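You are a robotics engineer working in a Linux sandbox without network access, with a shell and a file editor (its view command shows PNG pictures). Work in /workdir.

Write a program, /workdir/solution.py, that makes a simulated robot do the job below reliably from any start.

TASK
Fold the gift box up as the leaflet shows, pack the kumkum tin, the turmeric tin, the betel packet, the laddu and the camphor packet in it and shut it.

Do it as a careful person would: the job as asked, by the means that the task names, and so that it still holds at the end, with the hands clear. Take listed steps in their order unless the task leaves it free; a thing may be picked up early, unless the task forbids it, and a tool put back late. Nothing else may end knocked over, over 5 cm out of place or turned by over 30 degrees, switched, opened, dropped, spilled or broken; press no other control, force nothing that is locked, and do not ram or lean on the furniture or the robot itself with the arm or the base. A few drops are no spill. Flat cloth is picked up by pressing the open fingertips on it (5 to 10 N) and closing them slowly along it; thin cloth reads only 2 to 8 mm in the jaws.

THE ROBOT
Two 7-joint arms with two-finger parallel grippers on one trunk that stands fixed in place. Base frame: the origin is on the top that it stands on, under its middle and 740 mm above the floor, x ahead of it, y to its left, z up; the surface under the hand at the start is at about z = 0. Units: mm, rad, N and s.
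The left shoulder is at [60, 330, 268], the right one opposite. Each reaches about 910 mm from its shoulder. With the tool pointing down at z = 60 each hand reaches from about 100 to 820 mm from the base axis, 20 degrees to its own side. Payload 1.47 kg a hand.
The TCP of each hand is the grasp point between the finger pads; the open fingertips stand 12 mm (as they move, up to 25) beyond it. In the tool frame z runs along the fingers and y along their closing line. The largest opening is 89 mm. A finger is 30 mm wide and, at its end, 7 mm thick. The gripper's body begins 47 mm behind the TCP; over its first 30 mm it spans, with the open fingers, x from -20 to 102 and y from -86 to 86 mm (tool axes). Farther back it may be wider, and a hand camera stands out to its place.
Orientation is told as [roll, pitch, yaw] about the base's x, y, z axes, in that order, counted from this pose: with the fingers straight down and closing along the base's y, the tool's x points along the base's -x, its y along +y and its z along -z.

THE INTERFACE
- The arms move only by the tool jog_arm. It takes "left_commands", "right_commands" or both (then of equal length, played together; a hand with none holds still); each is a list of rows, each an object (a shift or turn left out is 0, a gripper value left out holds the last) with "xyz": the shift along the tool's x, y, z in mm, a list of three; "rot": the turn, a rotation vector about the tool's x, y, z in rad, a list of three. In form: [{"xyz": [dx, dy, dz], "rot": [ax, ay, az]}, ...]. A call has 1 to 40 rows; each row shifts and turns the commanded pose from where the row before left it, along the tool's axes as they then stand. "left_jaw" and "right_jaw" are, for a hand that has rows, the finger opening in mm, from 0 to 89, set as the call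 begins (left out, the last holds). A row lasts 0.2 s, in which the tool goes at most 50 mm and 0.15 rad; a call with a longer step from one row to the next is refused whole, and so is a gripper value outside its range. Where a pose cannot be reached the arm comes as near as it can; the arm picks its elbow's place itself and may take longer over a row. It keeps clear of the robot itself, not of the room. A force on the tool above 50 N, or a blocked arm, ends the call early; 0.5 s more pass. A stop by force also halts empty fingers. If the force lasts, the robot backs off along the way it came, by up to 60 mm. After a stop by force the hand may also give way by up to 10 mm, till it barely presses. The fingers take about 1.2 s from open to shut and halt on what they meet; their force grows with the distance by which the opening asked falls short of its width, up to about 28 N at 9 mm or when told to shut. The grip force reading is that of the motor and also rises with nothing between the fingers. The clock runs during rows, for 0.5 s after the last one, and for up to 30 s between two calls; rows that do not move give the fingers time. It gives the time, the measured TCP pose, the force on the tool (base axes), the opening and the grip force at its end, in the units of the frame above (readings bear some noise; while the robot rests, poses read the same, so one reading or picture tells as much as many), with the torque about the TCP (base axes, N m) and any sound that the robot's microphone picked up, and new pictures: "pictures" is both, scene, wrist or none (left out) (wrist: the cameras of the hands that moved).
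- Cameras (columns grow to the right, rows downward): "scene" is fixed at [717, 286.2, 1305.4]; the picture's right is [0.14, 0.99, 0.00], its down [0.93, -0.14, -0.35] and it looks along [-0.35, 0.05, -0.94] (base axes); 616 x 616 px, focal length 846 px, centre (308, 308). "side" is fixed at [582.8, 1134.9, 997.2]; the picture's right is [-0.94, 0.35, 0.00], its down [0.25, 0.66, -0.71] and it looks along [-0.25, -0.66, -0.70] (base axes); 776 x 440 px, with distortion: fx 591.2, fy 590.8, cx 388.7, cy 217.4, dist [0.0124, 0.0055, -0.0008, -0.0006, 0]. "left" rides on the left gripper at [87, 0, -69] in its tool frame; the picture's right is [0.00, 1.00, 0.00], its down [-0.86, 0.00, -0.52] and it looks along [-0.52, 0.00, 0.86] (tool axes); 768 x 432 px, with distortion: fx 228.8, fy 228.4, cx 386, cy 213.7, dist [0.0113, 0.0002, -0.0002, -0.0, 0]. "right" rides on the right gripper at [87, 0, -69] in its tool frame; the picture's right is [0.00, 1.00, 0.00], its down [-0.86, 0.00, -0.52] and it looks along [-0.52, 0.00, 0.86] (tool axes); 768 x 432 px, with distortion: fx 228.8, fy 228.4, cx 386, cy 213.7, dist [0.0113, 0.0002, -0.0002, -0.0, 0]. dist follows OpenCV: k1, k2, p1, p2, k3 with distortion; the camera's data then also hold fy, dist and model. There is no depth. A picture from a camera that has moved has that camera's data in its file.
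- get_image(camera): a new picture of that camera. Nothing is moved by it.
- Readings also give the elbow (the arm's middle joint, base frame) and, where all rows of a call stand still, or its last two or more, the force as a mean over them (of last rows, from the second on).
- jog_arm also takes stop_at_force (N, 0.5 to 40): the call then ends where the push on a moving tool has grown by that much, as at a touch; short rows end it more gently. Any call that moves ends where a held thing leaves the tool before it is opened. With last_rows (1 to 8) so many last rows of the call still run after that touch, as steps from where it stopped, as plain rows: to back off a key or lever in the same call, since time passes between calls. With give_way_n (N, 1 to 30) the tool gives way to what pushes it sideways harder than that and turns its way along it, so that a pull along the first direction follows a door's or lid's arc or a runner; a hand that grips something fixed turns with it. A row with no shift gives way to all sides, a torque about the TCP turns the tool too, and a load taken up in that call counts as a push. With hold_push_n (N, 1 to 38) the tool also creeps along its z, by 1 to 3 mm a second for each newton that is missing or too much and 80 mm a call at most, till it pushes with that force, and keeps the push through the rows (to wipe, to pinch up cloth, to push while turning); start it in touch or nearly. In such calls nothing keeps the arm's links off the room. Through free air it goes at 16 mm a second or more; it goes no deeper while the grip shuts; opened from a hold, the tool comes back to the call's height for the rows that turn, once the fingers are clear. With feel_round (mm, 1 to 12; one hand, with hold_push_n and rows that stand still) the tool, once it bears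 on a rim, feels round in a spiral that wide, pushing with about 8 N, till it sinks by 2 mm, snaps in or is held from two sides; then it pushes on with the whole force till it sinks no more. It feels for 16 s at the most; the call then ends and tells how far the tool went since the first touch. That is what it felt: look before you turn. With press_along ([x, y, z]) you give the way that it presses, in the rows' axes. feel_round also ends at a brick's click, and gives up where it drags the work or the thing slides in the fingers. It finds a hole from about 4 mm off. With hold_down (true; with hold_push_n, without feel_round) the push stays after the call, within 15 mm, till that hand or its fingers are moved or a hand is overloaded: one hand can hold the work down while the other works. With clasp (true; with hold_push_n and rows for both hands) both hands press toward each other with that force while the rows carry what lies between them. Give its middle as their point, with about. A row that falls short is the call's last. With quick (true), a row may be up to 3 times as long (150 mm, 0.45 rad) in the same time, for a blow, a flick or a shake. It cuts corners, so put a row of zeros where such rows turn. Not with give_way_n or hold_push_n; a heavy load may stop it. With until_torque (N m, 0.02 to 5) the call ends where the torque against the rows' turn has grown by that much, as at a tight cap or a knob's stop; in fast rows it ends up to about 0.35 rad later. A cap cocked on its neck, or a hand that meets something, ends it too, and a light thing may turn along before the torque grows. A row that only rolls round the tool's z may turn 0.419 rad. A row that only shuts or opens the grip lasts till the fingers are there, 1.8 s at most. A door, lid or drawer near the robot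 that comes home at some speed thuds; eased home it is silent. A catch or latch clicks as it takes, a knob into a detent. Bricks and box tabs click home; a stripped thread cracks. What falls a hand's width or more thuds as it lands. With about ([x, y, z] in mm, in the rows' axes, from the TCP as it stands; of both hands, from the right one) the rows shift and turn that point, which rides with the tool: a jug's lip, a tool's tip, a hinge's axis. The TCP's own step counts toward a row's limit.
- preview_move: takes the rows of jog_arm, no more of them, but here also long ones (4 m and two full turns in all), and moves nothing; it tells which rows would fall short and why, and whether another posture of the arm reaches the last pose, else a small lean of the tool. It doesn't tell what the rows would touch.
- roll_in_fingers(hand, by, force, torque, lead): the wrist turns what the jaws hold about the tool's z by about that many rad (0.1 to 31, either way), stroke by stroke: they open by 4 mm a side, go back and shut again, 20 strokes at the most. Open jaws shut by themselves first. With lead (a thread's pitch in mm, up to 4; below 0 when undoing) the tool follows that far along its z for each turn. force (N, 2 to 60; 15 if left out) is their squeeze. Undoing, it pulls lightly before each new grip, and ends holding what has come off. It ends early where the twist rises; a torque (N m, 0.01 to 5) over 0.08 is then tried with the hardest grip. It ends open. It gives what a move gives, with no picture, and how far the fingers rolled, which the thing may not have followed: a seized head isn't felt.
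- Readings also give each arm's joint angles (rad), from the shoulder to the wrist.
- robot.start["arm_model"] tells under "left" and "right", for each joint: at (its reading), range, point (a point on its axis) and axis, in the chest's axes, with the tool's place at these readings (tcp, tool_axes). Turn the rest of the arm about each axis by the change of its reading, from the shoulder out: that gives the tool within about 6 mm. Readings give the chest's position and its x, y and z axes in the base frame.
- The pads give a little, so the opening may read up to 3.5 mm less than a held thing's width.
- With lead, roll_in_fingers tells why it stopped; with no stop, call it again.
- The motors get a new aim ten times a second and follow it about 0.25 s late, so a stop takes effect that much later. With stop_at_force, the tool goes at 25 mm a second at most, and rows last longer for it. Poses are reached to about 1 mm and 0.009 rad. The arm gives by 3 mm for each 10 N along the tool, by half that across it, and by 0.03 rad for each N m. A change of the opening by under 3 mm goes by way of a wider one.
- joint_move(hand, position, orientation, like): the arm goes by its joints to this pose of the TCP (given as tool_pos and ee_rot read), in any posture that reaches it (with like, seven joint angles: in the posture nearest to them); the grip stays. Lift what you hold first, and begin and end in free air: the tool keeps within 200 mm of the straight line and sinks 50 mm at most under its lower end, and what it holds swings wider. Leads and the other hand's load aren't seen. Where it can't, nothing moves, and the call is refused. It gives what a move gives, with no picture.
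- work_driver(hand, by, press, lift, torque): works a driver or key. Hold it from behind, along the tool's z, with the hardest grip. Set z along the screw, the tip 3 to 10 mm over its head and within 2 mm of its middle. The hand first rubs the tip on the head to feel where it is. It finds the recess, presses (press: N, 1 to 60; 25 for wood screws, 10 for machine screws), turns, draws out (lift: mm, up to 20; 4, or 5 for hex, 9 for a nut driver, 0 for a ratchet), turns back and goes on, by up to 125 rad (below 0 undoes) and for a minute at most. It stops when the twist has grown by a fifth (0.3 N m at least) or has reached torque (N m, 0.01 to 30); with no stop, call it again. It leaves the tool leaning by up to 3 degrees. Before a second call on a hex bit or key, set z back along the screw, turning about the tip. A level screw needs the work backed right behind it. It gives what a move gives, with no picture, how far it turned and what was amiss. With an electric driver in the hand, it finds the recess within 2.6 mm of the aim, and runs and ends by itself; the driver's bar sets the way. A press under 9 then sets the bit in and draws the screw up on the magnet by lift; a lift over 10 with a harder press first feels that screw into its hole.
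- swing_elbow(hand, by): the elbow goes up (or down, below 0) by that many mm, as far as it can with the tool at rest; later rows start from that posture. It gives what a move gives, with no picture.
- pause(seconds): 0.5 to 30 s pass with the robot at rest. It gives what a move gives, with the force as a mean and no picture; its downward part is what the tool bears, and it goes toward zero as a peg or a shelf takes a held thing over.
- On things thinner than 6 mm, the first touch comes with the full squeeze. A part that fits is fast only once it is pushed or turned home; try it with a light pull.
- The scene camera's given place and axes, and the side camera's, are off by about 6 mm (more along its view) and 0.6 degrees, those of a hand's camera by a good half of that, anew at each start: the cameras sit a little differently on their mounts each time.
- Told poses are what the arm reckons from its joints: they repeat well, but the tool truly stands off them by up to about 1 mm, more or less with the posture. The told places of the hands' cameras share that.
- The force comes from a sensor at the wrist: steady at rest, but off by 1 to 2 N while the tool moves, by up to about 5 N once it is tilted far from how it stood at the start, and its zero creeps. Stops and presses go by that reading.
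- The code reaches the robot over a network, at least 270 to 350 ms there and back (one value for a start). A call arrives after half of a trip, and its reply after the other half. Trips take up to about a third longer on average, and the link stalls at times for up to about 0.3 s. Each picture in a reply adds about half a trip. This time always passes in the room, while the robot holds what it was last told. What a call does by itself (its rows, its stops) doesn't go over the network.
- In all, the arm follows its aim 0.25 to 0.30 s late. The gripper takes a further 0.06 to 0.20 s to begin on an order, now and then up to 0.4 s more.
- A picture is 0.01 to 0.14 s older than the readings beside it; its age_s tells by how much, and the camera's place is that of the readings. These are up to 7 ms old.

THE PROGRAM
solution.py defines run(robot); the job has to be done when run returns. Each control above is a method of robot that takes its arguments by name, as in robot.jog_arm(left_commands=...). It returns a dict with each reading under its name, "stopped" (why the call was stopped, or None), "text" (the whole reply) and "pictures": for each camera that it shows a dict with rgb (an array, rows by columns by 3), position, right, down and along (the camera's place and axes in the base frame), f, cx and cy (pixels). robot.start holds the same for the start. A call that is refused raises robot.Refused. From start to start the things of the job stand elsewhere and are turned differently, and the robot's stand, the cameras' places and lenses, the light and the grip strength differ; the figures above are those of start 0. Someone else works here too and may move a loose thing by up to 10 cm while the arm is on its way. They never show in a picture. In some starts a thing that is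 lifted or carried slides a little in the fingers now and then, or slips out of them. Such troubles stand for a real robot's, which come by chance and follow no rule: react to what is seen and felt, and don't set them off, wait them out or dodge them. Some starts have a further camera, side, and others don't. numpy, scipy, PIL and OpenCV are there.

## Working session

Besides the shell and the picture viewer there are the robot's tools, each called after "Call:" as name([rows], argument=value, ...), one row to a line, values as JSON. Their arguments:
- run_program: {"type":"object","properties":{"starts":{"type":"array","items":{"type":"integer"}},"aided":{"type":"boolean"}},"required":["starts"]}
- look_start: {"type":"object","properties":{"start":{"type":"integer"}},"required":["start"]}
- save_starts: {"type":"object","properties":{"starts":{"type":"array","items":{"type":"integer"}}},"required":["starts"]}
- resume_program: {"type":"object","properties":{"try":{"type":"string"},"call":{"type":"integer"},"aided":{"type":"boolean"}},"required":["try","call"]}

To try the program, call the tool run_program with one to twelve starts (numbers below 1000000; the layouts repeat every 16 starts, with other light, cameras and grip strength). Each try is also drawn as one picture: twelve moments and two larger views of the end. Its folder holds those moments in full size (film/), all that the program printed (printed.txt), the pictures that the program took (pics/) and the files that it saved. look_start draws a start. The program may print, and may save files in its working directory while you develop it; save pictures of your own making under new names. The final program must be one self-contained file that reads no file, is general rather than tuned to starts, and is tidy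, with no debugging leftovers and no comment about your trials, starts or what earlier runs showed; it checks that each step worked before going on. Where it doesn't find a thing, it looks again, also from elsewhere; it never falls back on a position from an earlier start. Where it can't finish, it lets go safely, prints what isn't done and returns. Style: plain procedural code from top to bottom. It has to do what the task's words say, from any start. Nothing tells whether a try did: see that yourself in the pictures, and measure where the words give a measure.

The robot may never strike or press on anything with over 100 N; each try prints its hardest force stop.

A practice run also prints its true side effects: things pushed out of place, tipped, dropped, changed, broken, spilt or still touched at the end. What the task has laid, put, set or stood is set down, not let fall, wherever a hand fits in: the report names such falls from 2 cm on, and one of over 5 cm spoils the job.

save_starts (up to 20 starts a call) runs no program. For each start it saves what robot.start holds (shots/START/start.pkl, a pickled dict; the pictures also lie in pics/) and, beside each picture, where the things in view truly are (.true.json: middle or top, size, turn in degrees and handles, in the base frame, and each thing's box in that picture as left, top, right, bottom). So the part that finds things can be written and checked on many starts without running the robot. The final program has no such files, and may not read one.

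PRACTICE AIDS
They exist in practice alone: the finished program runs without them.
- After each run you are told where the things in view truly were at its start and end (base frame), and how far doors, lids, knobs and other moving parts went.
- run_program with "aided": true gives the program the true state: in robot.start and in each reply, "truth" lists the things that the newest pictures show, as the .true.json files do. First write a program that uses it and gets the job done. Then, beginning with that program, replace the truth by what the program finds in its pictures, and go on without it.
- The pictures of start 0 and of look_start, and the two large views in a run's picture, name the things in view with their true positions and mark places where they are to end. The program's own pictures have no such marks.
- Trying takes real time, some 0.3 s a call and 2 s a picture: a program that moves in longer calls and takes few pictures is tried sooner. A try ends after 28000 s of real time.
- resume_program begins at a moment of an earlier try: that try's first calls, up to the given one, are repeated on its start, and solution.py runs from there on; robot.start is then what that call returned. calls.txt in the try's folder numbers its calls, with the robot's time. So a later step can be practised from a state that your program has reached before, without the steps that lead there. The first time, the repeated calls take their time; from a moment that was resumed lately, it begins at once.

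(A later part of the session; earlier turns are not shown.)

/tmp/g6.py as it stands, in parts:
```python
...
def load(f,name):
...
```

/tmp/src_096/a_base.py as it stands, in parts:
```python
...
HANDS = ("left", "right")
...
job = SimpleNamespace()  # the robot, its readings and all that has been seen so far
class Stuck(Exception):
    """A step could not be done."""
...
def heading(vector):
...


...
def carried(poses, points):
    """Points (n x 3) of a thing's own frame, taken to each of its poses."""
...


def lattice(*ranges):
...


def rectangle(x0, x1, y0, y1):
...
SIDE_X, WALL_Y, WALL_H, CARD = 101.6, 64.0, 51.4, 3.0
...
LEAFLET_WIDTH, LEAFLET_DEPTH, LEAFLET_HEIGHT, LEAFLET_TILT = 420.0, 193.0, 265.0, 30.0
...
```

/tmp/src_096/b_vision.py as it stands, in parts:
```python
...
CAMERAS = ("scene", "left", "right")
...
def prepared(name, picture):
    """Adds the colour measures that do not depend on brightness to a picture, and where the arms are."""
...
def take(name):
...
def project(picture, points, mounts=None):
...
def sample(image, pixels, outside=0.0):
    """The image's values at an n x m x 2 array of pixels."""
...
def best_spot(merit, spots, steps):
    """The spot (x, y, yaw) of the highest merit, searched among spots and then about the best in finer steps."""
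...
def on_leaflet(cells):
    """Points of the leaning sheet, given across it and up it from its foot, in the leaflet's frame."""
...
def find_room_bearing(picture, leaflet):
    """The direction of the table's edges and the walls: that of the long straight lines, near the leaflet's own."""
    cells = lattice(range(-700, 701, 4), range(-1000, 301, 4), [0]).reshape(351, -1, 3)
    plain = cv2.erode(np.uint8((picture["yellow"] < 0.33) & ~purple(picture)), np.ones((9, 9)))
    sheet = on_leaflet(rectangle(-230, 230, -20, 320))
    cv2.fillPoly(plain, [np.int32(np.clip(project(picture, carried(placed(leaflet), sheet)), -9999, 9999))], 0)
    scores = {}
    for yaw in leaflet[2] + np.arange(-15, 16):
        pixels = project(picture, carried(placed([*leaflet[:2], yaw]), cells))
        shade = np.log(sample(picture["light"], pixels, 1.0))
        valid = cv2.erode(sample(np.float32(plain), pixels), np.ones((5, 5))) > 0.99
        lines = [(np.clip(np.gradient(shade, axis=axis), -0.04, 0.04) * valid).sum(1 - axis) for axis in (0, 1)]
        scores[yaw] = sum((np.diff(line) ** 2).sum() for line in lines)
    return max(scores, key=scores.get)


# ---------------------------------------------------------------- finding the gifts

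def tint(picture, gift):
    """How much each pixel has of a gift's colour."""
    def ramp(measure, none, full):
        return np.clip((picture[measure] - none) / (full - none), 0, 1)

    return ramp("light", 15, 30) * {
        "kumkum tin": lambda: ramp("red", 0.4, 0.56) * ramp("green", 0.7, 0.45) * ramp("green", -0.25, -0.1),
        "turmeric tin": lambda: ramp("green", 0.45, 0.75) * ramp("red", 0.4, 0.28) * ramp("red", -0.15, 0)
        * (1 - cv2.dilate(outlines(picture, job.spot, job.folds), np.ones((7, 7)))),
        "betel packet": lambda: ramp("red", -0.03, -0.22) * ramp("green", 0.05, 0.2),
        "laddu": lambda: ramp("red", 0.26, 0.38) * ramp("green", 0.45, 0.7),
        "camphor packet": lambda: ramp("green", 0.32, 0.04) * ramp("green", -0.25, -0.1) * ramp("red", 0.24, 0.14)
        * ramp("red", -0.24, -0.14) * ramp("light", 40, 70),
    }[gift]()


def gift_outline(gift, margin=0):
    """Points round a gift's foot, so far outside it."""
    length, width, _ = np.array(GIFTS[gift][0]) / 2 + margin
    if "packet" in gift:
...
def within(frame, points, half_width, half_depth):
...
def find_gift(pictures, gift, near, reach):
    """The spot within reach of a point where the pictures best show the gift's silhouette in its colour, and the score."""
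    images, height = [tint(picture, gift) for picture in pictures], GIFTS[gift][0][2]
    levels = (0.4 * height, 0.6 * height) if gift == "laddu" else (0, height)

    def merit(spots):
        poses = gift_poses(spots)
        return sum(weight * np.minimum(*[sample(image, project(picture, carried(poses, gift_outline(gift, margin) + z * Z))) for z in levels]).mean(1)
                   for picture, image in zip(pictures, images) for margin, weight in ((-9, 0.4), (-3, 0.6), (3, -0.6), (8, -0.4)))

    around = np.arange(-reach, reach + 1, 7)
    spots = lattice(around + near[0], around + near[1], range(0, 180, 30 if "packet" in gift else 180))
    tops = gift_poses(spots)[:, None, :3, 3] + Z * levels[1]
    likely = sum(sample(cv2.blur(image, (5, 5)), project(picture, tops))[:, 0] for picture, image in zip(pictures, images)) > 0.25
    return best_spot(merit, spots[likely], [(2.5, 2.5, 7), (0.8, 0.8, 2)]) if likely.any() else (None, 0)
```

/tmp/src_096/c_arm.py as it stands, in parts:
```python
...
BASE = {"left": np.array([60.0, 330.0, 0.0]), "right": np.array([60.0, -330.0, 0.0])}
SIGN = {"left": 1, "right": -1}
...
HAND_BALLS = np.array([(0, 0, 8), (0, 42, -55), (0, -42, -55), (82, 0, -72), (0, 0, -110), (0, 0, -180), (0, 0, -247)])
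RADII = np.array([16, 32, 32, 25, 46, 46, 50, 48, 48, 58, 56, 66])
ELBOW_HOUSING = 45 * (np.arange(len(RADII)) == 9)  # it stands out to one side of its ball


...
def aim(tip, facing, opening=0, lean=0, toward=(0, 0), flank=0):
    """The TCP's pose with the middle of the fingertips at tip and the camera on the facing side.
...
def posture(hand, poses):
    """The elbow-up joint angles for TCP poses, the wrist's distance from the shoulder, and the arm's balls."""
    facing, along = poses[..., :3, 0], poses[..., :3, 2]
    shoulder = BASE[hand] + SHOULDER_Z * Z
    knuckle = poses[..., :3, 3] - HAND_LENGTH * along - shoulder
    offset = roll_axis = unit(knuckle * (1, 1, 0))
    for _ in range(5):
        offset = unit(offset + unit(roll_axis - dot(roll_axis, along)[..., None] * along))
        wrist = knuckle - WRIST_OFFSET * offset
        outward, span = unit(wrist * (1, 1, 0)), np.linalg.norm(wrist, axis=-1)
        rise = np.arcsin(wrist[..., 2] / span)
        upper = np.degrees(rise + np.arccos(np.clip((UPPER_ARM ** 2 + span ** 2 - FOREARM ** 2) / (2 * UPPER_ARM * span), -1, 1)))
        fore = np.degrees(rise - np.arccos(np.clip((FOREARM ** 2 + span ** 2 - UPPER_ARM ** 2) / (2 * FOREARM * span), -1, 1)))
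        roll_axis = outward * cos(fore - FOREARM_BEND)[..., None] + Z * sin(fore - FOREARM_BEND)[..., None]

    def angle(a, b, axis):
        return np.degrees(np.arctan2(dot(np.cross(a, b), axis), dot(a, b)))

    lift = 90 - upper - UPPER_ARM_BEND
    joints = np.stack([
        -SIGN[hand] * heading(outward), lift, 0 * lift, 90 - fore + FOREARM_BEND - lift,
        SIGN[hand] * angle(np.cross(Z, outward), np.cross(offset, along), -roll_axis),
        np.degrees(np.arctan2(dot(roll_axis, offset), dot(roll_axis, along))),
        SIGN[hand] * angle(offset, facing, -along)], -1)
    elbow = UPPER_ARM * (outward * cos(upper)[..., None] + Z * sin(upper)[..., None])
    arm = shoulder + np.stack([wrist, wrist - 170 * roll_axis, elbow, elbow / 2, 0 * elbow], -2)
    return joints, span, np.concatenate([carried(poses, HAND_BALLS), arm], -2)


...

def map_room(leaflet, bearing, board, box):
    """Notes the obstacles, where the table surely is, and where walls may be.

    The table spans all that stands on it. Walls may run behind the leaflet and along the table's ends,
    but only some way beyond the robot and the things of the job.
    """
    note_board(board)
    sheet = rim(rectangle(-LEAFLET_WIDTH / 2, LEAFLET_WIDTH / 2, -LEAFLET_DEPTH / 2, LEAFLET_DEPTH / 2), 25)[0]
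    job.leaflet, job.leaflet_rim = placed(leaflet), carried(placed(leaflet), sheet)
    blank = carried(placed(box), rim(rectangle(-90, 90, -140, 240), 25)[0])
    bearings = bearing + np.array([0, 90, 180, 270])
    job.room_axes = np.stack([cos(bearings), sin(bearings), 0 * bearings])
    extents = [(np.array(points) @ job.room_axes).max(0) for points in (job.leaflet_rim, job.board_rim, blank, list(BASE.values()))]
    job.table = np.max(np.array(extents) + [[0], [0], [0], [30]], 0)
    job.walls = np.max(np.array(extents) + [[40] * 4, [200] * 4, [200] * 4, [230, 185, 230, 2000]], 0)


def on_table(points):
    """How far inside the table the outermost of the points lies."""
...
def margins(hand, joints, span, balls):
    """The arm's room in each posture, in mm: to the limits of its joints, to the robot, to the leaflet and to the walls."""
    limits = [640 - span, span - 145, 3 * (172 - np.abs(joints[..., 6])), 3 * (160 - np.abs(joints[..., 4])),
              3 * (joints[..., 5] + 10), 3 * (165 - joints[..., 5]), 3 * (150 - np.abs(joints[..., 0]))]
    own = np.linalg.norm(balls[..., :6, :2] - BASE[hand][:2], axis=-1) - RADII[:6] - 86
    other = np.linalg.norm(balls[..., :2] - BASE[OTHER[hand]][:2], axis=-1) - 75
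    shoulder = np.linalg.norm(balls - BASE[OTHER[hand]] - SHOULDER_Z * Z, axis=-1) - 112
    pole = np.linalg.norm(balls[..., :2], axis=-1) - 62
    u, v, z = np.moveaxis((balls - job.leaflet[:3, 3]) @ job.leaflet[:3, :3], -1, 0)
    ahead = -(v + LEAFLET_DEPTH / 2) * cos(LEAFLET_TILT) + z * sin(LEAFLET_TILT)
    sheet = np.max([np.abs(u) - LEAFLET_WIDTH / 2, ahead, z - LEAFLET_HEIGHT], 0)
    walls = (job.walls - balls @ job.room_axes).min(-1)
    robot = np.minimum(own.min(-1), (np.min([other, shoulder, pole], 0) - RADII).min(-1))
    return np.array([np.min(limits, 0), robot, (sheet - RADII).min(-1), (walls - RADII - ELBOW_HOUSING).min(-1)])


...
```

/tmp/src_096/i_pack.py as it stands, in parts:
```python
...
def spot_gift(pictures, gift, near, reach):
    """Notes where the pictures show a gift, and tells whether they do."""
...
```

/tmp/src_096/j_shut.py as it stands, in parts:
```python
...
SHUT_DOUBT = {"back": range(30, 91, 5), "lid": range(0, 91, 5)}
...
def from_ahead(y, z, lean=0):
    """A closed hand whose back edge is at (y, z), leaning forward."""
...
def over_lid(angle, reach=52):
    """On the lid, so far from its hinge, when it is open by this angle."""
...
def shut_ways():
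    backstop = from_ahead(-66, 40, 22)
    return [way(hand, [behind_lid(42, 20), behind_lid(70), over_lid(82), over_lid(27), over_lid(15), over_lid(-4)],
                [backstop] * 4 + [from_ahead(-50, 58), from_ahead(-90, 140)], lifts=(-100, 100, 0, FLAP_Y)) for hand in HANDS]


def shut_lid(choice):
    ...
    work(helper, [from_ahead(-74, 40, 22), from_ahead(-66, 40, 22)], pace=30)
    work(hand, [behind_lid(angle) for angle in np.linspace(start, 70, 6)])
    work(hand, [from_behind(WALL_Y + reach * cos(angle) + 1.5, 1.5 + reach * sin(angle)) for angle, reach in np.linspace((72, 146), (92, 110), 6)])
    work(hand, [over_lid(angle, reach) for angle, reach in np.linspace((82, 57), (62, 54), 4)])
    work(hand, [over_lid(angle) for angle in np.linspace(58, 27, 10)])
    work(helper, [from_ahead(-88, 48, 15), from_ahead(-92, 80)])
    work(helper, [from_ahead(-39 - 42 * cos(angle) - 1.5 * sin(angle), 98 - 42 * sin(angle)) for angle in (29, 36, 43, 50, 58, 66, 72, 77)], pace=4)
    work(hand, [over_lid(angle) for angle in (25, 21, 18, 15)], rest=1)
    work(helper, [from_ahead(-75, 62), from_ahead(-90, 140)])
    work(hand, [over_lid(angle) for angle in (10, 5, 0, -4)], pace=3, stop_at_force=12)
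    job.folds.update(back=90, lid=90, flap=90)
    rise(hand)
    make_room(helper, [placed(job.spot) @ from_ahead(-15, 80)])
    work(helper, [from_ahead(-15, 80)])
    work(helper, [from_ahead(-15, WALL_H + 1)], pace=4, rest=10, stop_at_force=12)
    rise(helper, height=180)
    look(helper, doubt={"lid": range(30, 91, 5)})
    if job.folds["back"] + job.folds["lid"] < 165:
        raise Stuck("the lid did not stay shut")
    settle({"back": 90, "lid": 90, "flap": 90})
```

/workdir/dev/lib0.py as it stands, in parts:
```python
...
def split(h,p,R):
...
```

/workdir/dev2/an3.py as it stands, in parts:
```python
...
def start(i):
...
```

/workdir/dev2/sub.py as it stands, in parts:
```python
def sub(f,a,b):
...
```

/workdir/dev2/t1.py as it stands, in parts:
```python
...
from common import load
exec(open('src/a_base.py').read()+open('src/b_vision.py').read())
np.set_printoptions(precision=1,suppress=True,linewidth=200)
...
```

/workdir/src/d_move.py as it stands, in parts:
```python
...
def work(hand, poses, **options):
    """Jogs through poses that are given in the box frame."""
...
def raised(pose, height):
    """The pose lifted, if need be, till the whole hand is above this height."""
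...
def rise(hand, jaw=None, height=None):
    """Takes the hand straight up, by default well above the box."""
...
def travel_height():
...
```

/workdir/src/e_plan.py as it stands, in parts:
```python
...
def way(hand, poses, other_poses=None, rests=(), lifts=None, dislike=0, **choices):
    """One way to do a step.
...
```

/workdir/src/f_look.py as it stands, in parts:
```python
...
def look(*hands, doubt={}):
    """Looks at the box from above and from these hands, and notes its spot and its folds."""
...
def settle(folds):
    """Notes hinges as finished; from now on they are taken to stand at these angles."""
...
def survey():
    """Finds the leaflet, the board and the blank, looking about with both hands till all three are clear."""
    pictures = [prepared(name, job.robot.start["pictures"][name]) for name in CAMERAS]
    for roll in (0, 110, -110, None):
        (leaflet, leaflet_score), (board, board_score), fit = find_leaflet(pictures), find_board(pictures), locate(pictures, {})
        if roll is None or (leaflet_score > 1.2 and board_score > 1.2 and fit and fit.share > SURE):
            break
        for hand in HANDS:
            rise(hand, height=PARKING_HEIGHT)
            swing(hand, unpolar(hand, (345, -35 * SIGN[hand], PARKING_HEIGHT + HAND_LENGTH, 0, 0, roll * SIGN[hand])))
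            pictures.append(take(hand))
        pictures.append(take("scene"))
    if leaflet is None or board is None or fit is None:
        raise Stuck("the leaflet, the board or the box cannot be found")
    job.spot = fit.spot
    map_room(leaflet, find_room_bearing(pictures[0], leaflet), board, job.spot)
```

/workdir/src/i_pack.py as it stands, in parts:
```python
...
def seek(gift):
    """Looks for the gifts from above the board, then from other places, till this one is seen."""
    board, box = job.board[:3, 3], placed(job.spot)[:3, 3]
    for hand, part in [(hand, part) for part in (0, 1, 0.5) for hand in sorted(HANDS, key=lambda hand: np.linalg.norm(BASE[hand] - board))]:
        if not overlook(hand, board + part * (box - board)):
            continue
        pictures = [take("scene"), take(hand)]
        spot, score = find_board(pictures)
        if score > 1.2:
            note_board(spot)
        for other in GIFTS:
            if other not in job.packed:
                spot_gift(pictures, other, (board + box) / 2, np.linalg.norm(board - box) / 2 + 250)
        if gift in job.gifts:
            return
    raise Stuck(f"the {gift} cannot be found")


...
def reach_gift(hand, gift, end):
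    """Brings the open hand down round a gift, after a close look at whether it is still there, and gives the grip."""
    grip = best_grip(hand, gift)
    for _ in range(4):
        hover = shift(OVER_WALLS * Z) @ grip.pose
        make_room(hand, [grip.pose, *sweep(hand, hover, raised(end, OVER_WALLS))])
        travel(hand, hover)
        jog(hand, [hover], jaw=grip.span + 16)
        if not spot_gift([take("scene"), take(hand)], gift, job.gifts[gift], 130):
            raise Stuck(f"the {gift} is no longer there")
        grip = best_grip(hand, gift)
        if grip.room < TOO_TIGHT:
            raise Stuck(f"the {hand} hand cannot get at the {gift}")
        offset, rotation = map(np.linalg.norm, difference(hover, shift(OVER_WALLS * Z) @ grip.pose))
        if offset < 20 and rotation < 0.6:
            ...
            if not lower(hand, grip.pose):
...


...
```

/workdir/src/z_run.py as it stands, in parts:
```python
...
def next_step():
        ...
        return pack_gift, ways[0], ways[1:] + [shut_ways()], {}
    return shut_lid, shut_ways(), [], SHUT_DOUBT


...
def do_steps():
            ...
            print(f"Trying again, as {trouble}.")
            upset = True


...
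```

View /tmp/o.png

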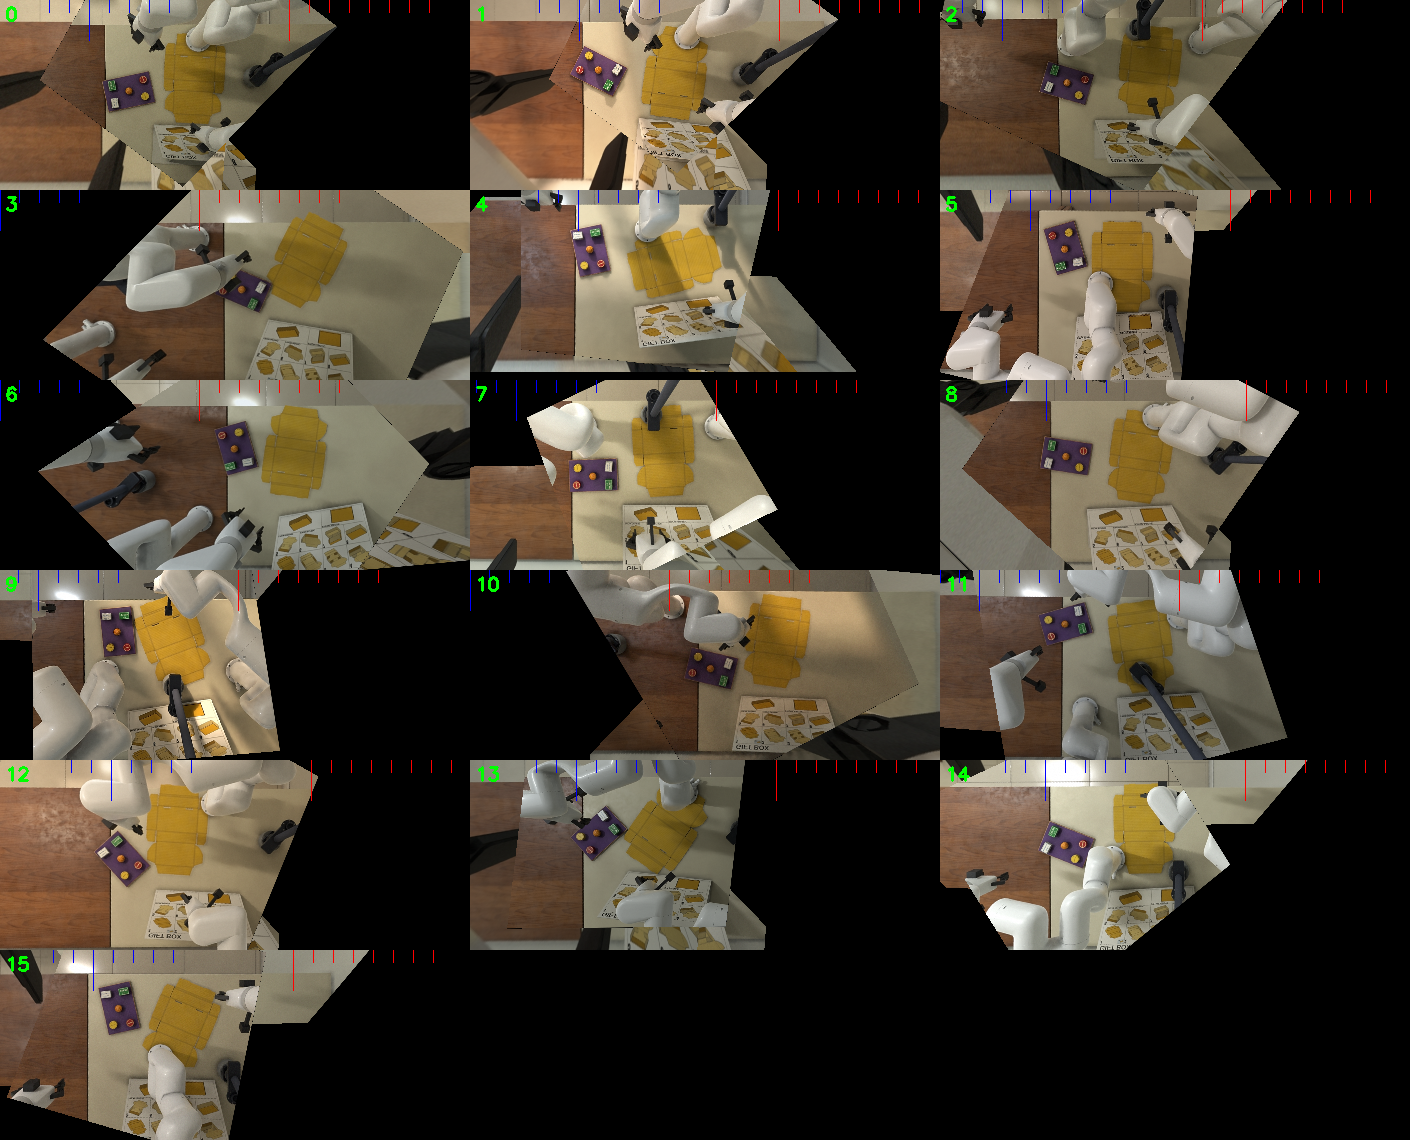

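```bash
cd /workdir; cat > /tmp/e3.py <<'E'
exec(open('/workdir/dev2/sub.py').read())
sub('c_arm.py','''RADII = np.array([16, 32, 32, 25, 46, 46, 50, 48, 48, 58, 56, 66])
ELBOW_HOUSING = 45 * (np.arange(len(RADII)) == 9)  # it stands out to one side of its ball
''','''RADII = np.array([16, 32, 32, 25, 46, 46, 50, 48, 48, 58, 60, 56, 66])
ELBOW_HOUSING = 80  # how far it stands out to the arm's outer side
TABLE_LENGTH = 1210  # from the brown side table to the wall
''')
sub('c_arm.py','''    arm = shoulder + np.stack([wrist, wrist - 170 * roll_axis, elbow, elbow / 2, 0 * elbow], -2)
''','''    housing = elbow + SIGN[hand] * ELBOW_HOUSING * np.cross(Z, outward)
    arm = shoulder + np.stack([wrist, wrist - 170 * roll_axis, housing, elbow, elbow / 2, 0 * elbow], -2)
''')
sub('c_arm.py','(walls - RADII - ELBOW_HOUSING).min(-1)','(walls - RADII).min(-1)')
sub('c_arm.py','''[230, 185, 230, 2000]], 0)
''','''[200, 185, 230, 2000]], 0)
    if (seam := find_seam(pictures)) is not None:
        job.table[0], job.walls[0] = max(job.table[0], seam + TABLE_LENGTH - 60), max(job.table[0] + 60, seam + TABLE_LENGTH)
''')
sub('c_arm.py','''def map_room(leaflet, bearing, board, box):''','''def map_room(pictures, leaflet, board, box):''')
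sub('c_arm.py','''    bearings = bearing + np.array''','''    bearings = find_room_bearing(pictures[0], leaflet) + np.array''')
sub('c_arm.py','''    but only some way beyond the robot and the things of the job.
''','''    but only some way beyond the robot and the things of the job. The side table tells where one of them is.
''')
sub('f_look.py','map_room(leaflet, find_room_bearing(pictures[0], leaflet), board, job.spot)','map_room(pictures, leaflet, board, job.spot)')
sub('b_vision.py','''    return max(scores, key=scores.get)
''','''    return max(scores, key=scores.get)


def find_seam(pictures):
    """Where along the room the brown side table ends, or None if that cannot be seen."""
    along, across = np.arange(-job.table[2] - 300, job.table[0], 5), np.arange(30 - job.table[3], job.table[1] - 30, 10)
    cells = (lattice(along, across) @ job.room_axes[:, :2].T).reshape(len(along), -1, 3)
    steps = np.zeros((len(along) - 12, len(across)))
    for picture in pictures:
        pixels = project(picture, cells)
        red, green = (sample(picture[measure], pixels, -1.0) for measure in ("red", "green"))
        brown, pale = (red > 0.22) & (green > 0.1) & (green < 0.6), (np.abs(red) < 0.17) & (green > 0.1) & (green < 0.5)
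        steps = np.maximum(steps, brown[:-12] & brown[4:-8] & pale[8:-4] & pale[12:])
    counts = np.convolve(steps.sum(1), np.ones(3) / 3, "same")
    return along[counts.argmax() + 6] if counts.max() >= 12 else None
''')
# gifts
sub('b_vision.py','''    return ramp("light", 15, 30) * {''','''    colour = ramp("light", 15, 30) * {''')
sub('b_vision.py','''    }[gift]()
''','''    }[gift]()
    sheet = carried(job.leaflet, on_leaflet(rectangle(-235, 235, -25, 330)))
    if ((sheet - picture["position"]) @ picture["along"]).min() > 20:
        cv2.fillPoly(colour, [np.int32(np.clip(project(picture, sheet), -9999, 9999))], 0)
    return cv2.morphologyEx(colour, cv2.MORPH_CLOSE, np.ones((5, 5)))
''')
sub('b_vision.py','''    """How much each pixel has of a gift's colour."""''','''    """How much each pixel has of a gift's colour, passing over its lettering and leaving out the leaflet."""''')
sub('b_vision.py','''    return best_spot(merit, spots[likely]''','''    likely &= ~within(job.leaflet, spots, LEAFLET_WIDTH / 2 + 20, LEAFLET_DEPTH / 2 + 20) & (on_table(tops) > -150)
    return best_spot(merit, spots[likely]''')
sub('i_pack.py','''                spot_gift(pictures, other, (board + box) / 2, np.linalg.norm(board - box) / 2 + 250)
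        if gift in job.gifts:
            return
''','''                spot_gift(pictures, other, job.board[:3, 3], 130)
        if gift in job.gifts or spot_gift(pictures, gift, (board + box) / 2, np.linalg.norm(board - box) / 2 + 250):
            return
''')
# after a failure a gift is sought anew
sub('i_pack.py','''        if not spot_gift([take("scene"), take(hand)], gift, job.gifts[gift], 130):''','''        if not spot_gift([take("scene"), take(hand)], gift, job.gifts[gift], 130):''')
sub('z_run.py','''            upset = True
''','''            job.gifts, upset = {gift: job.gifts[gift] for gift in job.packed}, True
''')
# lid
sub('j_shut.py','''[from_ahead(-50, 58), from_ahead(-90, 140)], lifts''','''[from_ahead(-50, 58), from_ahead(-130, 140)], lifts''')
sub('j_shut.py','''[from_ahead(-75, 62), from_ahead(-90, 140)])''','''[from_ahead(-75, 62), from_ahead(-130, 140)])''')
s=open('/workdir/src/j_shut.py').read(); i=s.index('    rise(hand)\n')
s=s[:i]+'''    work(hand, [over_lid(12), raised(over_lid(12), travel_height())])
    look(hand, helper, doubt=SHUT_DOUBT)
    if not lid_is_down():
        raise Stuck("the lid did not stay down")


def lid_is_down():
    return job.folds["back"] + job.folds["lid"] > 163


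def on_lid(facing, z):
    return aim((0, -30, z), facing)


def press_ways():
    return [way(hand, [on_lid(facing, WALL_H)], facing=facing) for hand in HANDS for facing in ((0, 1), (0, -1), (1, 0), (-1, 0))]


def press_lid(choice):
    """Presses the front of the lid home, flush with the walls."""
    hand = choice.hand
    work(hand, [on_lid(choice.facing, 95)], jaw=0, rest=4)
    work(hand, [on_lid(choice.facing, WALL_H + 1)], pace=4, rest=10, stop_at_force=12)
    rise(hand, height=180)
    look(hand, doubt=SHUT_DOUBT)
    if job.folds["back"] + job.folds["lid"] < 168:
        raise Stuck("the lid did not stay shut")
    settle({"back": 90, "lid": 90, "flap": 90})


'''
open('/workdir/src/j_shut.py','w').write(s)
sub('z_run.py','''    return shut_lid, shut_ways(), [], SHUT_DOUBT
''','''    if not lid_is_down():
        return shut_lid, shut_ways(), [], SHUT_DOUBT
    return press_lid, press_ways(), [], SHUT_DOUBT
''')
E
python3 /tmp/e3.py
cat > /tmp/g8.py <<'E'
exec(open('dev2/vis.py').read())
M=pickle.load(open('/workdir/dev/layouts.pkl','rb')); job.mounts=np.zeros(18); R={}
for i in range(32):
    s=pickle.load(open('shots/%d/start.pkl'%i,'rb')); m=M[i%16]; job.readings=s; P=[prepared(n,s['pictures'][n]) for n in CAMERAS]
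    map_room(P,m['leaflet'],m['board'],m['box']); b=(np.array(list(BASE.values()))@job.room_axes).max(0)
    R[i]={k:getattr(job,k) for k in 'board board_rim leaflet leaflet_rim room_axes table walls'.split()}
    print(i,'%.0f'%heading(job.room_axes[:,0]),find_seam(P) is not None,np.round(job.walls-b)[:3],end=' | ')
pickle.dump(R,open('dev2/rooms.pkl','wb'))
E
python3 /tmp/g8.py
```

```text
0 -135 True [269. 218. 679.] | 1 -136 True [230. 201. 781.] | 2 -91 True [477. 624. 358.] | 3 -45 True [1333.  235.  230.] | 4 -90 True [179. 620. 581.] | 5 90 True [249. 429. 491.] | 6 45 True [1343.  214.  230.] | 7 -90 True [483. 627. 272.] | 8 -135 True [226. 216. 768.] | 9 89 True [435. 410. 230.] | 10 -45 True [1348.  216.  230.] | 11 135 True [620. 185. 433.] | 12 -134 True [220. 224. 785.] | 13 -135 True [230. 192. 763.] | 14 90 True [231. 400. 569.] | 15 90 True [179. 355. 506.] | 16 -135 True [279. 218. 679.] | 17 -135 True [235. 207. 778.] | 18 -90 True [486. 626. 354.] | 19 -45 True [1348.  235.  230.] | 20 -90 True [184. 620. 581.] | 21 90 True [219. 429. 491.] | 22 46 True [1330.  206.  230.] | 23 -90 True [498. 627. 272.] | 24 -135 True [226. 216. 768.] | 25 90 True [437. 419. 233.] | 26 -45 True [1343.  216.  230.] | 27 135 True [625. 185. 433.] | 28 -135 True [229. 217. 789.] | 29 -135 True [230. 192. 763.] | 30 90 True [231. 400. 569.] | 31 91 True [179. 350. 512.] | 
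```

```bash
cd /workdir; ls; ls dev2; wc -l src/*.py; cat dev2/build.sh; cat dev2/hook.py 2>/dev/null | head -120
```

```text
__pycache__
dev
dev2
pics
runs
shots
solution.py
src
start0
an1.py
an2.py
an3.py
build.sh
draw.py
go.py
hook.py
log.py
lt.py
mock.py
p1.py
rooms.pkl
sub.py
t1.py
t3.py
t4.py
vis.py
ways.py
why.py
x1.py
x2.py
x3.py
x4.py
x5.py
y1.py
  158 src/a_base.py
  323 src/b_vision.py
  117 src/c_arm.py
  201 src/d_move.py
  149 src/e_plan.py
  123 src/f_look.py
  266 src/g_fold.py
  267 src/h_walls.py
  160 src/i_pack.py
   79 src/j_shut.py
   85 src/z_run.py
 1928 total
#!/bin/bash
# build.sh            -> final; build.sh dev [extra.py [state.pkl]] -> with hook
cd /workdir; cat src/*.py > solution.py
if [ "$1" = dev ]; then cat dev2/hook.py >> solution.py; fi
if [ -n "$3" ]; then python3 -c "import sys;print('STATE =',repr(open(sys.argv[1],'rb').read()))" $3 >> solution.py; fi
if [ -n "$2" ]; then cat $2 >> solution.py; fi
python3 -m py_compile solution.py && wc -l solution.py


# ======== development hook
import pickle, time, sys, traceback, os
np.set_printoptions(precision=1, suppress=True, linewidth=220)
DEV = SimpleNamespace(n=0, pic=0, truth={}, seen=set(), looks=[], verbose=True, t=0, watch=None)
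TN = {"front": "front wall", "top": "wall top", "inner": "inner wall", "back": "back wall", "lid": "lid", "flap": "lid flap"}
for s_ in BOTH:
    w_ = "right" if s_ > 0 else "left"
    TN["side", s_], TN["wing", s_] = w_ + " side", w_ + " lid wing"
    for t_ in BOTH:
        TN["ear", s_, t_] = w_ + (" back" if t_ > 0 else " front") + " ear"
def short(n): return n[:2] if isinstance(n, str) else n[0][0] + "".join("+" if v > 0 else "-" for v in n[1:])
def dev_truth(r):
    t = r.get("truth")
    if t:
        for x in (t["things"] if isinstance(t, dict) else t):
            DEV.truth[x["name"]] = x; DEV.seen.add(x["name"])
class Spy:
    def __init__(s, robot): s.r, s.start, s.Refused = robot, robot.start, robot.Refused; dev_truth(robot.start)
    def __getattr__(s, name):
        def call(**k):
            DEV.n += 1
            try: r = getattr(s.r, name)(**k)
            except s.Refused as e:
                print(DEV.n, "REFUSED", name, str(e)[:200]); raise
            dev_truth(r); DEV.t = r.get("time_s", DEV.t)
            if name in ("jog_arm", "joint_move"):
                h = k.get("hand") or ("left" if "left_commands" in k else "right")
                P = shift(r[h + "_tool_pos"]); P[:3, :3] = Rotation.from_euler("xyz", r[h + "_ee_rot"]).as_matrix() @ UPRIGHT
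                B = np.linalg.inv(placed(job.spot)) if job.spot is not None else np.eye(4); w = r[h + "_grip_width"]
                extra = [l[:110] for l in r["text"].split("\n") if "heard" in l or "reach" in l or "would" in l]
                fr = [f.name for f in traceback.extract_stack()[:-1] if f.name not in ("jog", "work", "call", "<module>")][-2:]
                if DEV.watch and name == "jog_arm":
                    for cam in DEV.watch[0]:
                        DEV.n += 1; dev_truth(s.r.get_image(camera=OTHER[h] if cam == "other" else h if cam == "own" else cam))
                    extra.append(" ".join("%s=%.0f" % (short(n), DEV.truth["gift box " + TN[n]]["now"]) for n in DEV.watch[1] if "gift box " + TN[n] in DEV.seen))
                    extra.append(str((B @ [*DEV.truth["gift box"]["centre"], 1])[:3])); DEV.seen = set()
                print(" ", DEV.n, "%.0fs" % DEV.t, h[0], "/".join(fr), "tip", (B @ P @ [0, 0, fingertip(w), 1])[:3], "F", B[:3, :3] @ r[h + "_contact_force"], "w", w, "g", r[h + "_gripper_force"], (r["stopped"] or "")[:60], *extra)
                DEV.last = r
            return r
        return call
_look, _locate, _prepare, _move_box, _run, _map_room, _plan_move = look, locate, prepare, move_box, run, map_room, plan_move
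def true_state():
    g = DEV.truth.get("gift box")
    if not g: return None, {}
    return np.array([*g["centre"][:2], g["yaw"]]), {n: DEV.truth["gift box " + v]["now"] for n, v in TN.items() if "gift box " + v in DEV.seen}
def locate(pictures, doubt):
    t0 = time.process_time(); fit = _locate(pictures, doubt); ts, tf = true_state()
    DEV.looks.append(dict(pictures=[{k: (cv2.imencode(".png", v)[1] if k == "rgb" else v) for k, v in p.items() if k not in ("red", "green", "yellow", "light")} for p in pictures],
                          doubt=doubt, settled=dict(job.settled), spot=job.spot, folds=dict(job.folds), mounts=job.mounts, weight=job.mount_weight, truth=(ts, tf), n=DEV.n, things=dict(DEV.truth)))
    if fit is not None:
        err = "" if ts is None else "err %s" % np.append((fit.spot[:2] - ts[:2]) @ placed(ts)[:2, :2], wrap(fit.spot[2] - ts[2]))
        print("LOOK", DEV.n, [p["name"][0] for p in pictures], fit.spot, err, "share %.2f hits %d cpu %.1f" % (fit.share, fit.hits, time.process_time() - t0),
              " ".join("%s=%.0f" % (short(n), v) + ("/%.0f" % tf[n] if n in tf else "") for n, v in fit.folds.items() if abs(v) > 3 or abs(tf.get(n, 0)) > 3))
    DEV.seen = set()
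    return fit
def plan_move(ways, later, grips, lift):
    t0 = time.process_time(); g, route, room = _plan_move(ways, later, grips, lift)
    print("PLAN lift", lift, "room %.0f cpu %.1f" % (room, time.process_time() - t0), g and (g.hand, g.at, getattr(g, "s", 0), getattr(g, "facing", 0), len(route), route[0], route[-1]))
    return g, route, room
def prepare(ways, later=()):
    state = {k: v for k, v in vars(job).items() if k not in ("robot", "readings")}
    pickle.dump(state, open("state_%d.pkl" % DEV.n, "wb")); print("STATE", DEV.n, "%.0fs" % DEV.t)
    c = _prepare(ways, later)
    print("WAY", DEV.n, sys._getframe(1).f_locals.get("action", prepare).__name__, "room %.0f" % way_leeway(c, job.spot[None])[0], {k: v if isinstance(v, str) else int(v) for k, v in vars(c).items() if k not in ("keys", "rests", "lifts", "prop", "name", "detour")})
    return c
_find_gift = find_gift
def find_gift(pictures, gift, near, reach):
    spot, score = _find_gift(pictures, gift, near, reach); t = DEV.truth.get(gift)
    if not DEV.looks or DEV.looks[-1]["n"] != DEV.n:
        DEV.looks.append(dict(pictures=[{k: (cv2.imencode(".png", v)[1] if k == "rgb" else v) for k, v in p.items() if k not in ("red", "green", "yellow", "light")} for p in pictures],
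                              doubt={}, settled=dict(job.settled), spot=job.spot, folds=dict(job.folds), mounts=job.mounts, weight=job.mount_weight, truth=true_state(), n=DEV.n, things=dict(DEV.truth), board=job.board))
    print("LOOK", DEV.n, gift, spot, "score %.2f" % score, "" if spot is None or not t else "err %s z %.0f" % (np.append(spot[:2] - t["centre"][:2], (spot[2] - t["yaw"] + 90) % 180 - 90), t["centre"][2]))
    return spot, score
def map_room(*a):
    print("ROOM", *a); _map_room(*a)
def run(robot):
    try: (main if "main" in globals() else _run)(Spy(robot))
    finally:
        if DEV.truth.get("gift box"):
            B = np.linalg.inv(placed(true_state()[0])); print("END gifts", *[(B @ [*DEV.truth[g]["centre"], 1])[:3].round() for g in GIFTS if g in DEV.truth])
        pickle.dump(DEV.looks, open("looks.pkl", "wb")); print("END", DEV.n, "%.0fs" % DEV.t)
def restore(robot, state):
    vars(job).update(pickle.loads(state)); job.robot = robot
    if not hasattr(job, "settled"): job.settled = {n: job.folds[n] for n in HINGES if n not in ("back", "lid", "flap")}
    if not hasattr(job, "gifts"): job.gifts, job.packed = {}, []
    job.readings = dict(robot.start) if "left_tool_pos" in robot.start else robot.pause(seconds=0.5)
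```

```bash
cd /workdir; cat dev2/mock.py; cat dev2/why.py; cat dev2/sub.py; cat dev2/go.py; cat dev2/log.py
```

```text
import sys,time,pickle,glob,json
exec(''.join(open(f).read() for f in sorted(glob.glob('/workdir/src/*.py'))))
np.set_printoptions(precision=0,suppress=True,linewidth=200)
M=pickle.load(open('/workdir/dev/layouts.pkl','rb'))
log=[]
class Fake:
    class Refused(Exception): pass
    def __init__(s): s.P={h:job.aims[h] for h in HANDS}; s.w={h:89 for h in HANDS}; s.rows=0; s.calls=0
    def reply(s):
        r=dict(stopped=None,text='')
        for h in HANDS:
            r.update({h+'_tool_pos':s.P[h][:3,3],h+'_ee_rot':Rotation.from_matrix(s.P[h][:3,:3]@UPRIGHT).as_euler('xyz'),h+'_contact_force':np.zeros(3),h+'_grip_width':max(s.w[h],36),h+'_gripper_force':3.1*max(37-s.w[h],0)})
        return r
    def jog_arm(s,**k):
        s.calls+=1
        for h in HANDS:
            s.w[h]=k.get(h+'_jaw',s.w[h])
            for c in k.get(h+'_commands',[]):
                assert np.linalg.norm(c['xyz'])<=50 and np.linalg.norm(c['rot'])<=0.15
                T=shift(c['xyz']); T[:3,:3]=Rotation.from_rotvec(c['rot']).as_matrix(); s.P[h]=s.P[h]@T; s.rows+=1
                m=margins(h,*posture(h,s.P[h]))
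                if m.min()<-5: log.append('!%s%s'%(h[0],m))
        return s.reply()
    def joint_move(s,hand,position,orientation,like):
        s.calls+=1; s.P[hand]=shift(position); s.P[hand][:3,:3]=Rotation.from_euler('xyz',orientation).as_matrix()@UPRIGHT; return s.reply()
def take(name): return None
def look(*a,**k): pass
def find_board(p): return None,0
def find_gift(p,gift,near,reach): return G[gift],1
_approach=approach
def approach(c,onward=()):
    if hasattr(c,'gift'): return _approach(c)
    job.aims[c.hand]=job.robot.P[c.hand]=raised(placed(job.spot)@c.keys[c.hand][0],110); return True
def move_box(g,route,lift):
    log.append('%s(%s%s n%d>%s)'%('CARRY' if lift else 'move',g.hand[0],g.at[:2],len(route),np.array([*route[-1][:2],wrap(route[-1][2])]))); job.spot=route[-1]
    if g.at=='side': job.folds['side',g.s]=max(job.folds['side',g.s],50)
def mk(name,upd,fin):
    def f(c):
        log.append('%s:%s%.0f'%(name,c.hand[0],way_leeway(c,job.spot[None])[0])); (settle if fin else job.folds.update)(upd(c))
        if name=='ear':
            b=placed(job.spot)@turn(Z,c.s*c.t*7,(c.s*SIDE_X,c.t*61,0)); job.spot=np.array([*b[:2,3],heading(b[:3,0])])
    return f
lift_side=mk('lift',lambda c:{('side',c.s):50},0); crease_side=mk('crease',lambda c:{('side',c.s):88},1); fold_ear=mk('ear',lambda c:{('ear',c.s,c.t):83},1)
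tip_forward=mk('tipf',lambda c:{'front':24},0); fold_front=mk('FRONT',lambda c:dict(front=90,top=72,inner=107),1); tip_back=mk('tipb',lambda c:{'back':15},0)
fold_wing=mk('WING',lambda c:job.folds.update(back=38) or {('wing',c.s):93},1); fold_flap=mk('FLAP',lambda c:{'back':37,'flap':58},0); shut_lid=mk('SHUT',lambda c:{'lid':90},1)
_pack=pack_gift
def pack_gift(c):
    g=best_grip(c.hand,c.gift); log.append('%s:%s%.0f/%.0f%s'%(c.gift[:3],c.hand[0],way_leeway(c,job.spot[None])[0],g.room,'' if g.pose[2,2]<-.999 else 'L%.0f'%np.degrees(np.arccos(-g.pose[2,2])))); _pack(c)
def free_hands(): raise Stuck('no room')
for i in map(int,sys.argv[1:]):
    m=M[i]; map_room(m['leaflet'],m['bearing'],m['board'],m['box']); t=time.time(); log=[]; G={}
    for j in (i,i+16):
        for f in glob.glob('/workdir/shots/%d/pics/*.true.json'%j):
            T=json.load(open(f)); T=T['things'] if isinstance(T,dict) else T
            G.update({x['name']:np.array([*x['centre'][:2],x['yaw']]) for x in T if x['name'] in GIFTS})
    job.spot,job.folds=m['box'].copy(),dict.fromkeys(HINGES,0.); job.aims={h:unpolar(h,(300,0,570,0,0,0)) for h in HANDS}
    job.settled,job.setbacks,job.way,job.gifts,job.packed,job.untried_cameras,job.clicks={},[],None,{},[],set(),0
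    job.robot=Fake(); job.readings=job.robot.reply()
    try: do_steps()
    except Stuck as e: log.append('STUCK %s'%e)
    print(i,'t%.0f'%(time.time()-t),'calls',job.robot.calls,'rows',job.robot.rows,' '.join(log)[:900],flush=True)
src=open('/workdir/dev2/mock.py').read().split('for i in map(int')
exec(src[0])
def explain(ways,spot):
    rooms=[way_leeway(c,spot[None])[0] for c in ways]; c=ways[int(np.argmax(rooms))]; B=placed(spot)
    print('  spot',spot,'best %.0f'%max(rooms),c.hand,getattr(c,'s',0),getattr(c,'sideways',''),'table %.0f'%(on_table(carried(B,c.rests))+30))
    if c.lifts:
        posts=carried(np.linalg.inv(B),POSTS)[...,:2]; print('   lifts',2*(np.linalg.norm(posts-np.clip(posts,c.lifts[::2],c.lifts[1::2]),axis=-1)-POST_RADII)+ENOUGH)
    for k in range(len(c.keys[c.hand])):
        out=[];arms=[]
        for h,keys in c.keys.items():
            j,s,b=posture(h,B@keys[k]); arms.append(b); m=np.append(margins(h,j,s,b),above_board(b)+ENOUGH)
            if m.min()<12: out.append('%s%s span %.0f j%s'%(h[0],m,s,j))
        if len(arms)==2 and gap_between(*arms,skip=7)<12: out.append('gap %.0f'%gap_between(*arms,skip=7))
        if out: print('   key',k,*out)
def picture(name,spot):
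    im=np.full((900,1000,3),255,np.uint8); P=lambda p: np.int32(np.stack([500-p[...,1]/2,600-p[...,0]/2],-1))
    for c in panel_corners(job.folds): cv2.fillPoly(im,[P(carried(placed(spot),c))],(0,200,230)); cv2.polylines(im,[P(carried(placed(spot),c))],1,(0,0,0))
    cv2.polylines(im,[P(job.board_rim)],1,(200,0,200),2); cv2.polylines(im,[P(job.leaflet_rim)],1,(0,150,0),2)
    for p,r in zip(POSTS,POST_RADII): cv2.circle(im,tuple(map(int,P(p))),int(r/2),(90,90,90),2)
    for lim,col in ((job.table,(255,0,0)),(job.walls,(0,0,255))):
        a=job.room_axes.T; q=np.array([a[i]*lim[i]+a[(i+1)%4]*lim[(i+1)%4] for i in range(4)]); cv2.polylines(im,[P(q)],1,col,1)
    cv2.imwrite(name,im[130:830,50:950])
_pm=plan_move
def plan_move(ways,later,grips,lift):
    g,route,room=_pm(ways,later,grips,lift)
    if room<ENOUGH and (g is None or True):
        print('PLAN lift',lift,'room %.0f'%room,len(ways),'ways',g and (g.hand,g.at,route[-1])); explain(ways,job.spot if g is None else route[-1]); picture('/tmp/why%d.png'%i,job.spot if g is None else route[-1])
    return g,route,room
def seek(g): raise Stuck('enough')
exec('for i in map(int'+src[1])
def sub(f,a,b):
    s=open('/workdir/src/'+f).read(); assert s.count(a)==1,(f,a,s.count(a)); open('/workdir/src/'+f,'w').write(s.replace(a,b))
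def main(robot):
    restore(robot, STATE)
    try: do_steps()
    except Stuck as trouble: print("Not done", trouble)
import sys,re,glob
f=glob.glob('/workdir/runs/%s/printed.txt'%sys.argv[1])[0]
lo,hi=(int(sys.argv[2]),int(sys.argv[3])) if len(sys.argv)>3 else (0,0)
n=0
for l in open(f):
    l=l.rstrip(); m=re.match(r'\s+(\d+) ',l) or re.match(r'(?:LOOK|STATE|WAY) (\d+)',l)
    if m: n=int(m.group(1))
    l=re.sub(r'\s+',' ',l).replace('[ ','[').replace(' ]',']').replace("'",'')
    call=l.startswith(' ')
    if hi:
        if lo<=n<=hi and not (call and re.search('/swing|/rise',l) and not re.search('stopped|reach',l)): print(re.sub(r'(\d)\.\d?(?=[ \]])',r'\1',l)[:210] if call else l[:230])
    elif not call:
        if l.startswith(("WAY","Try","Not","Gave",'END','Trace','PLAN')) or 'REFUSED' in l or 'Error' in l: print(re.sub(r'array|\.\d*|[()]','',l)[:130])
    elif re.search('passed its limit|out of reach|heard|held thing',l) and 'prise_side' not in l: print(l[:220])
```

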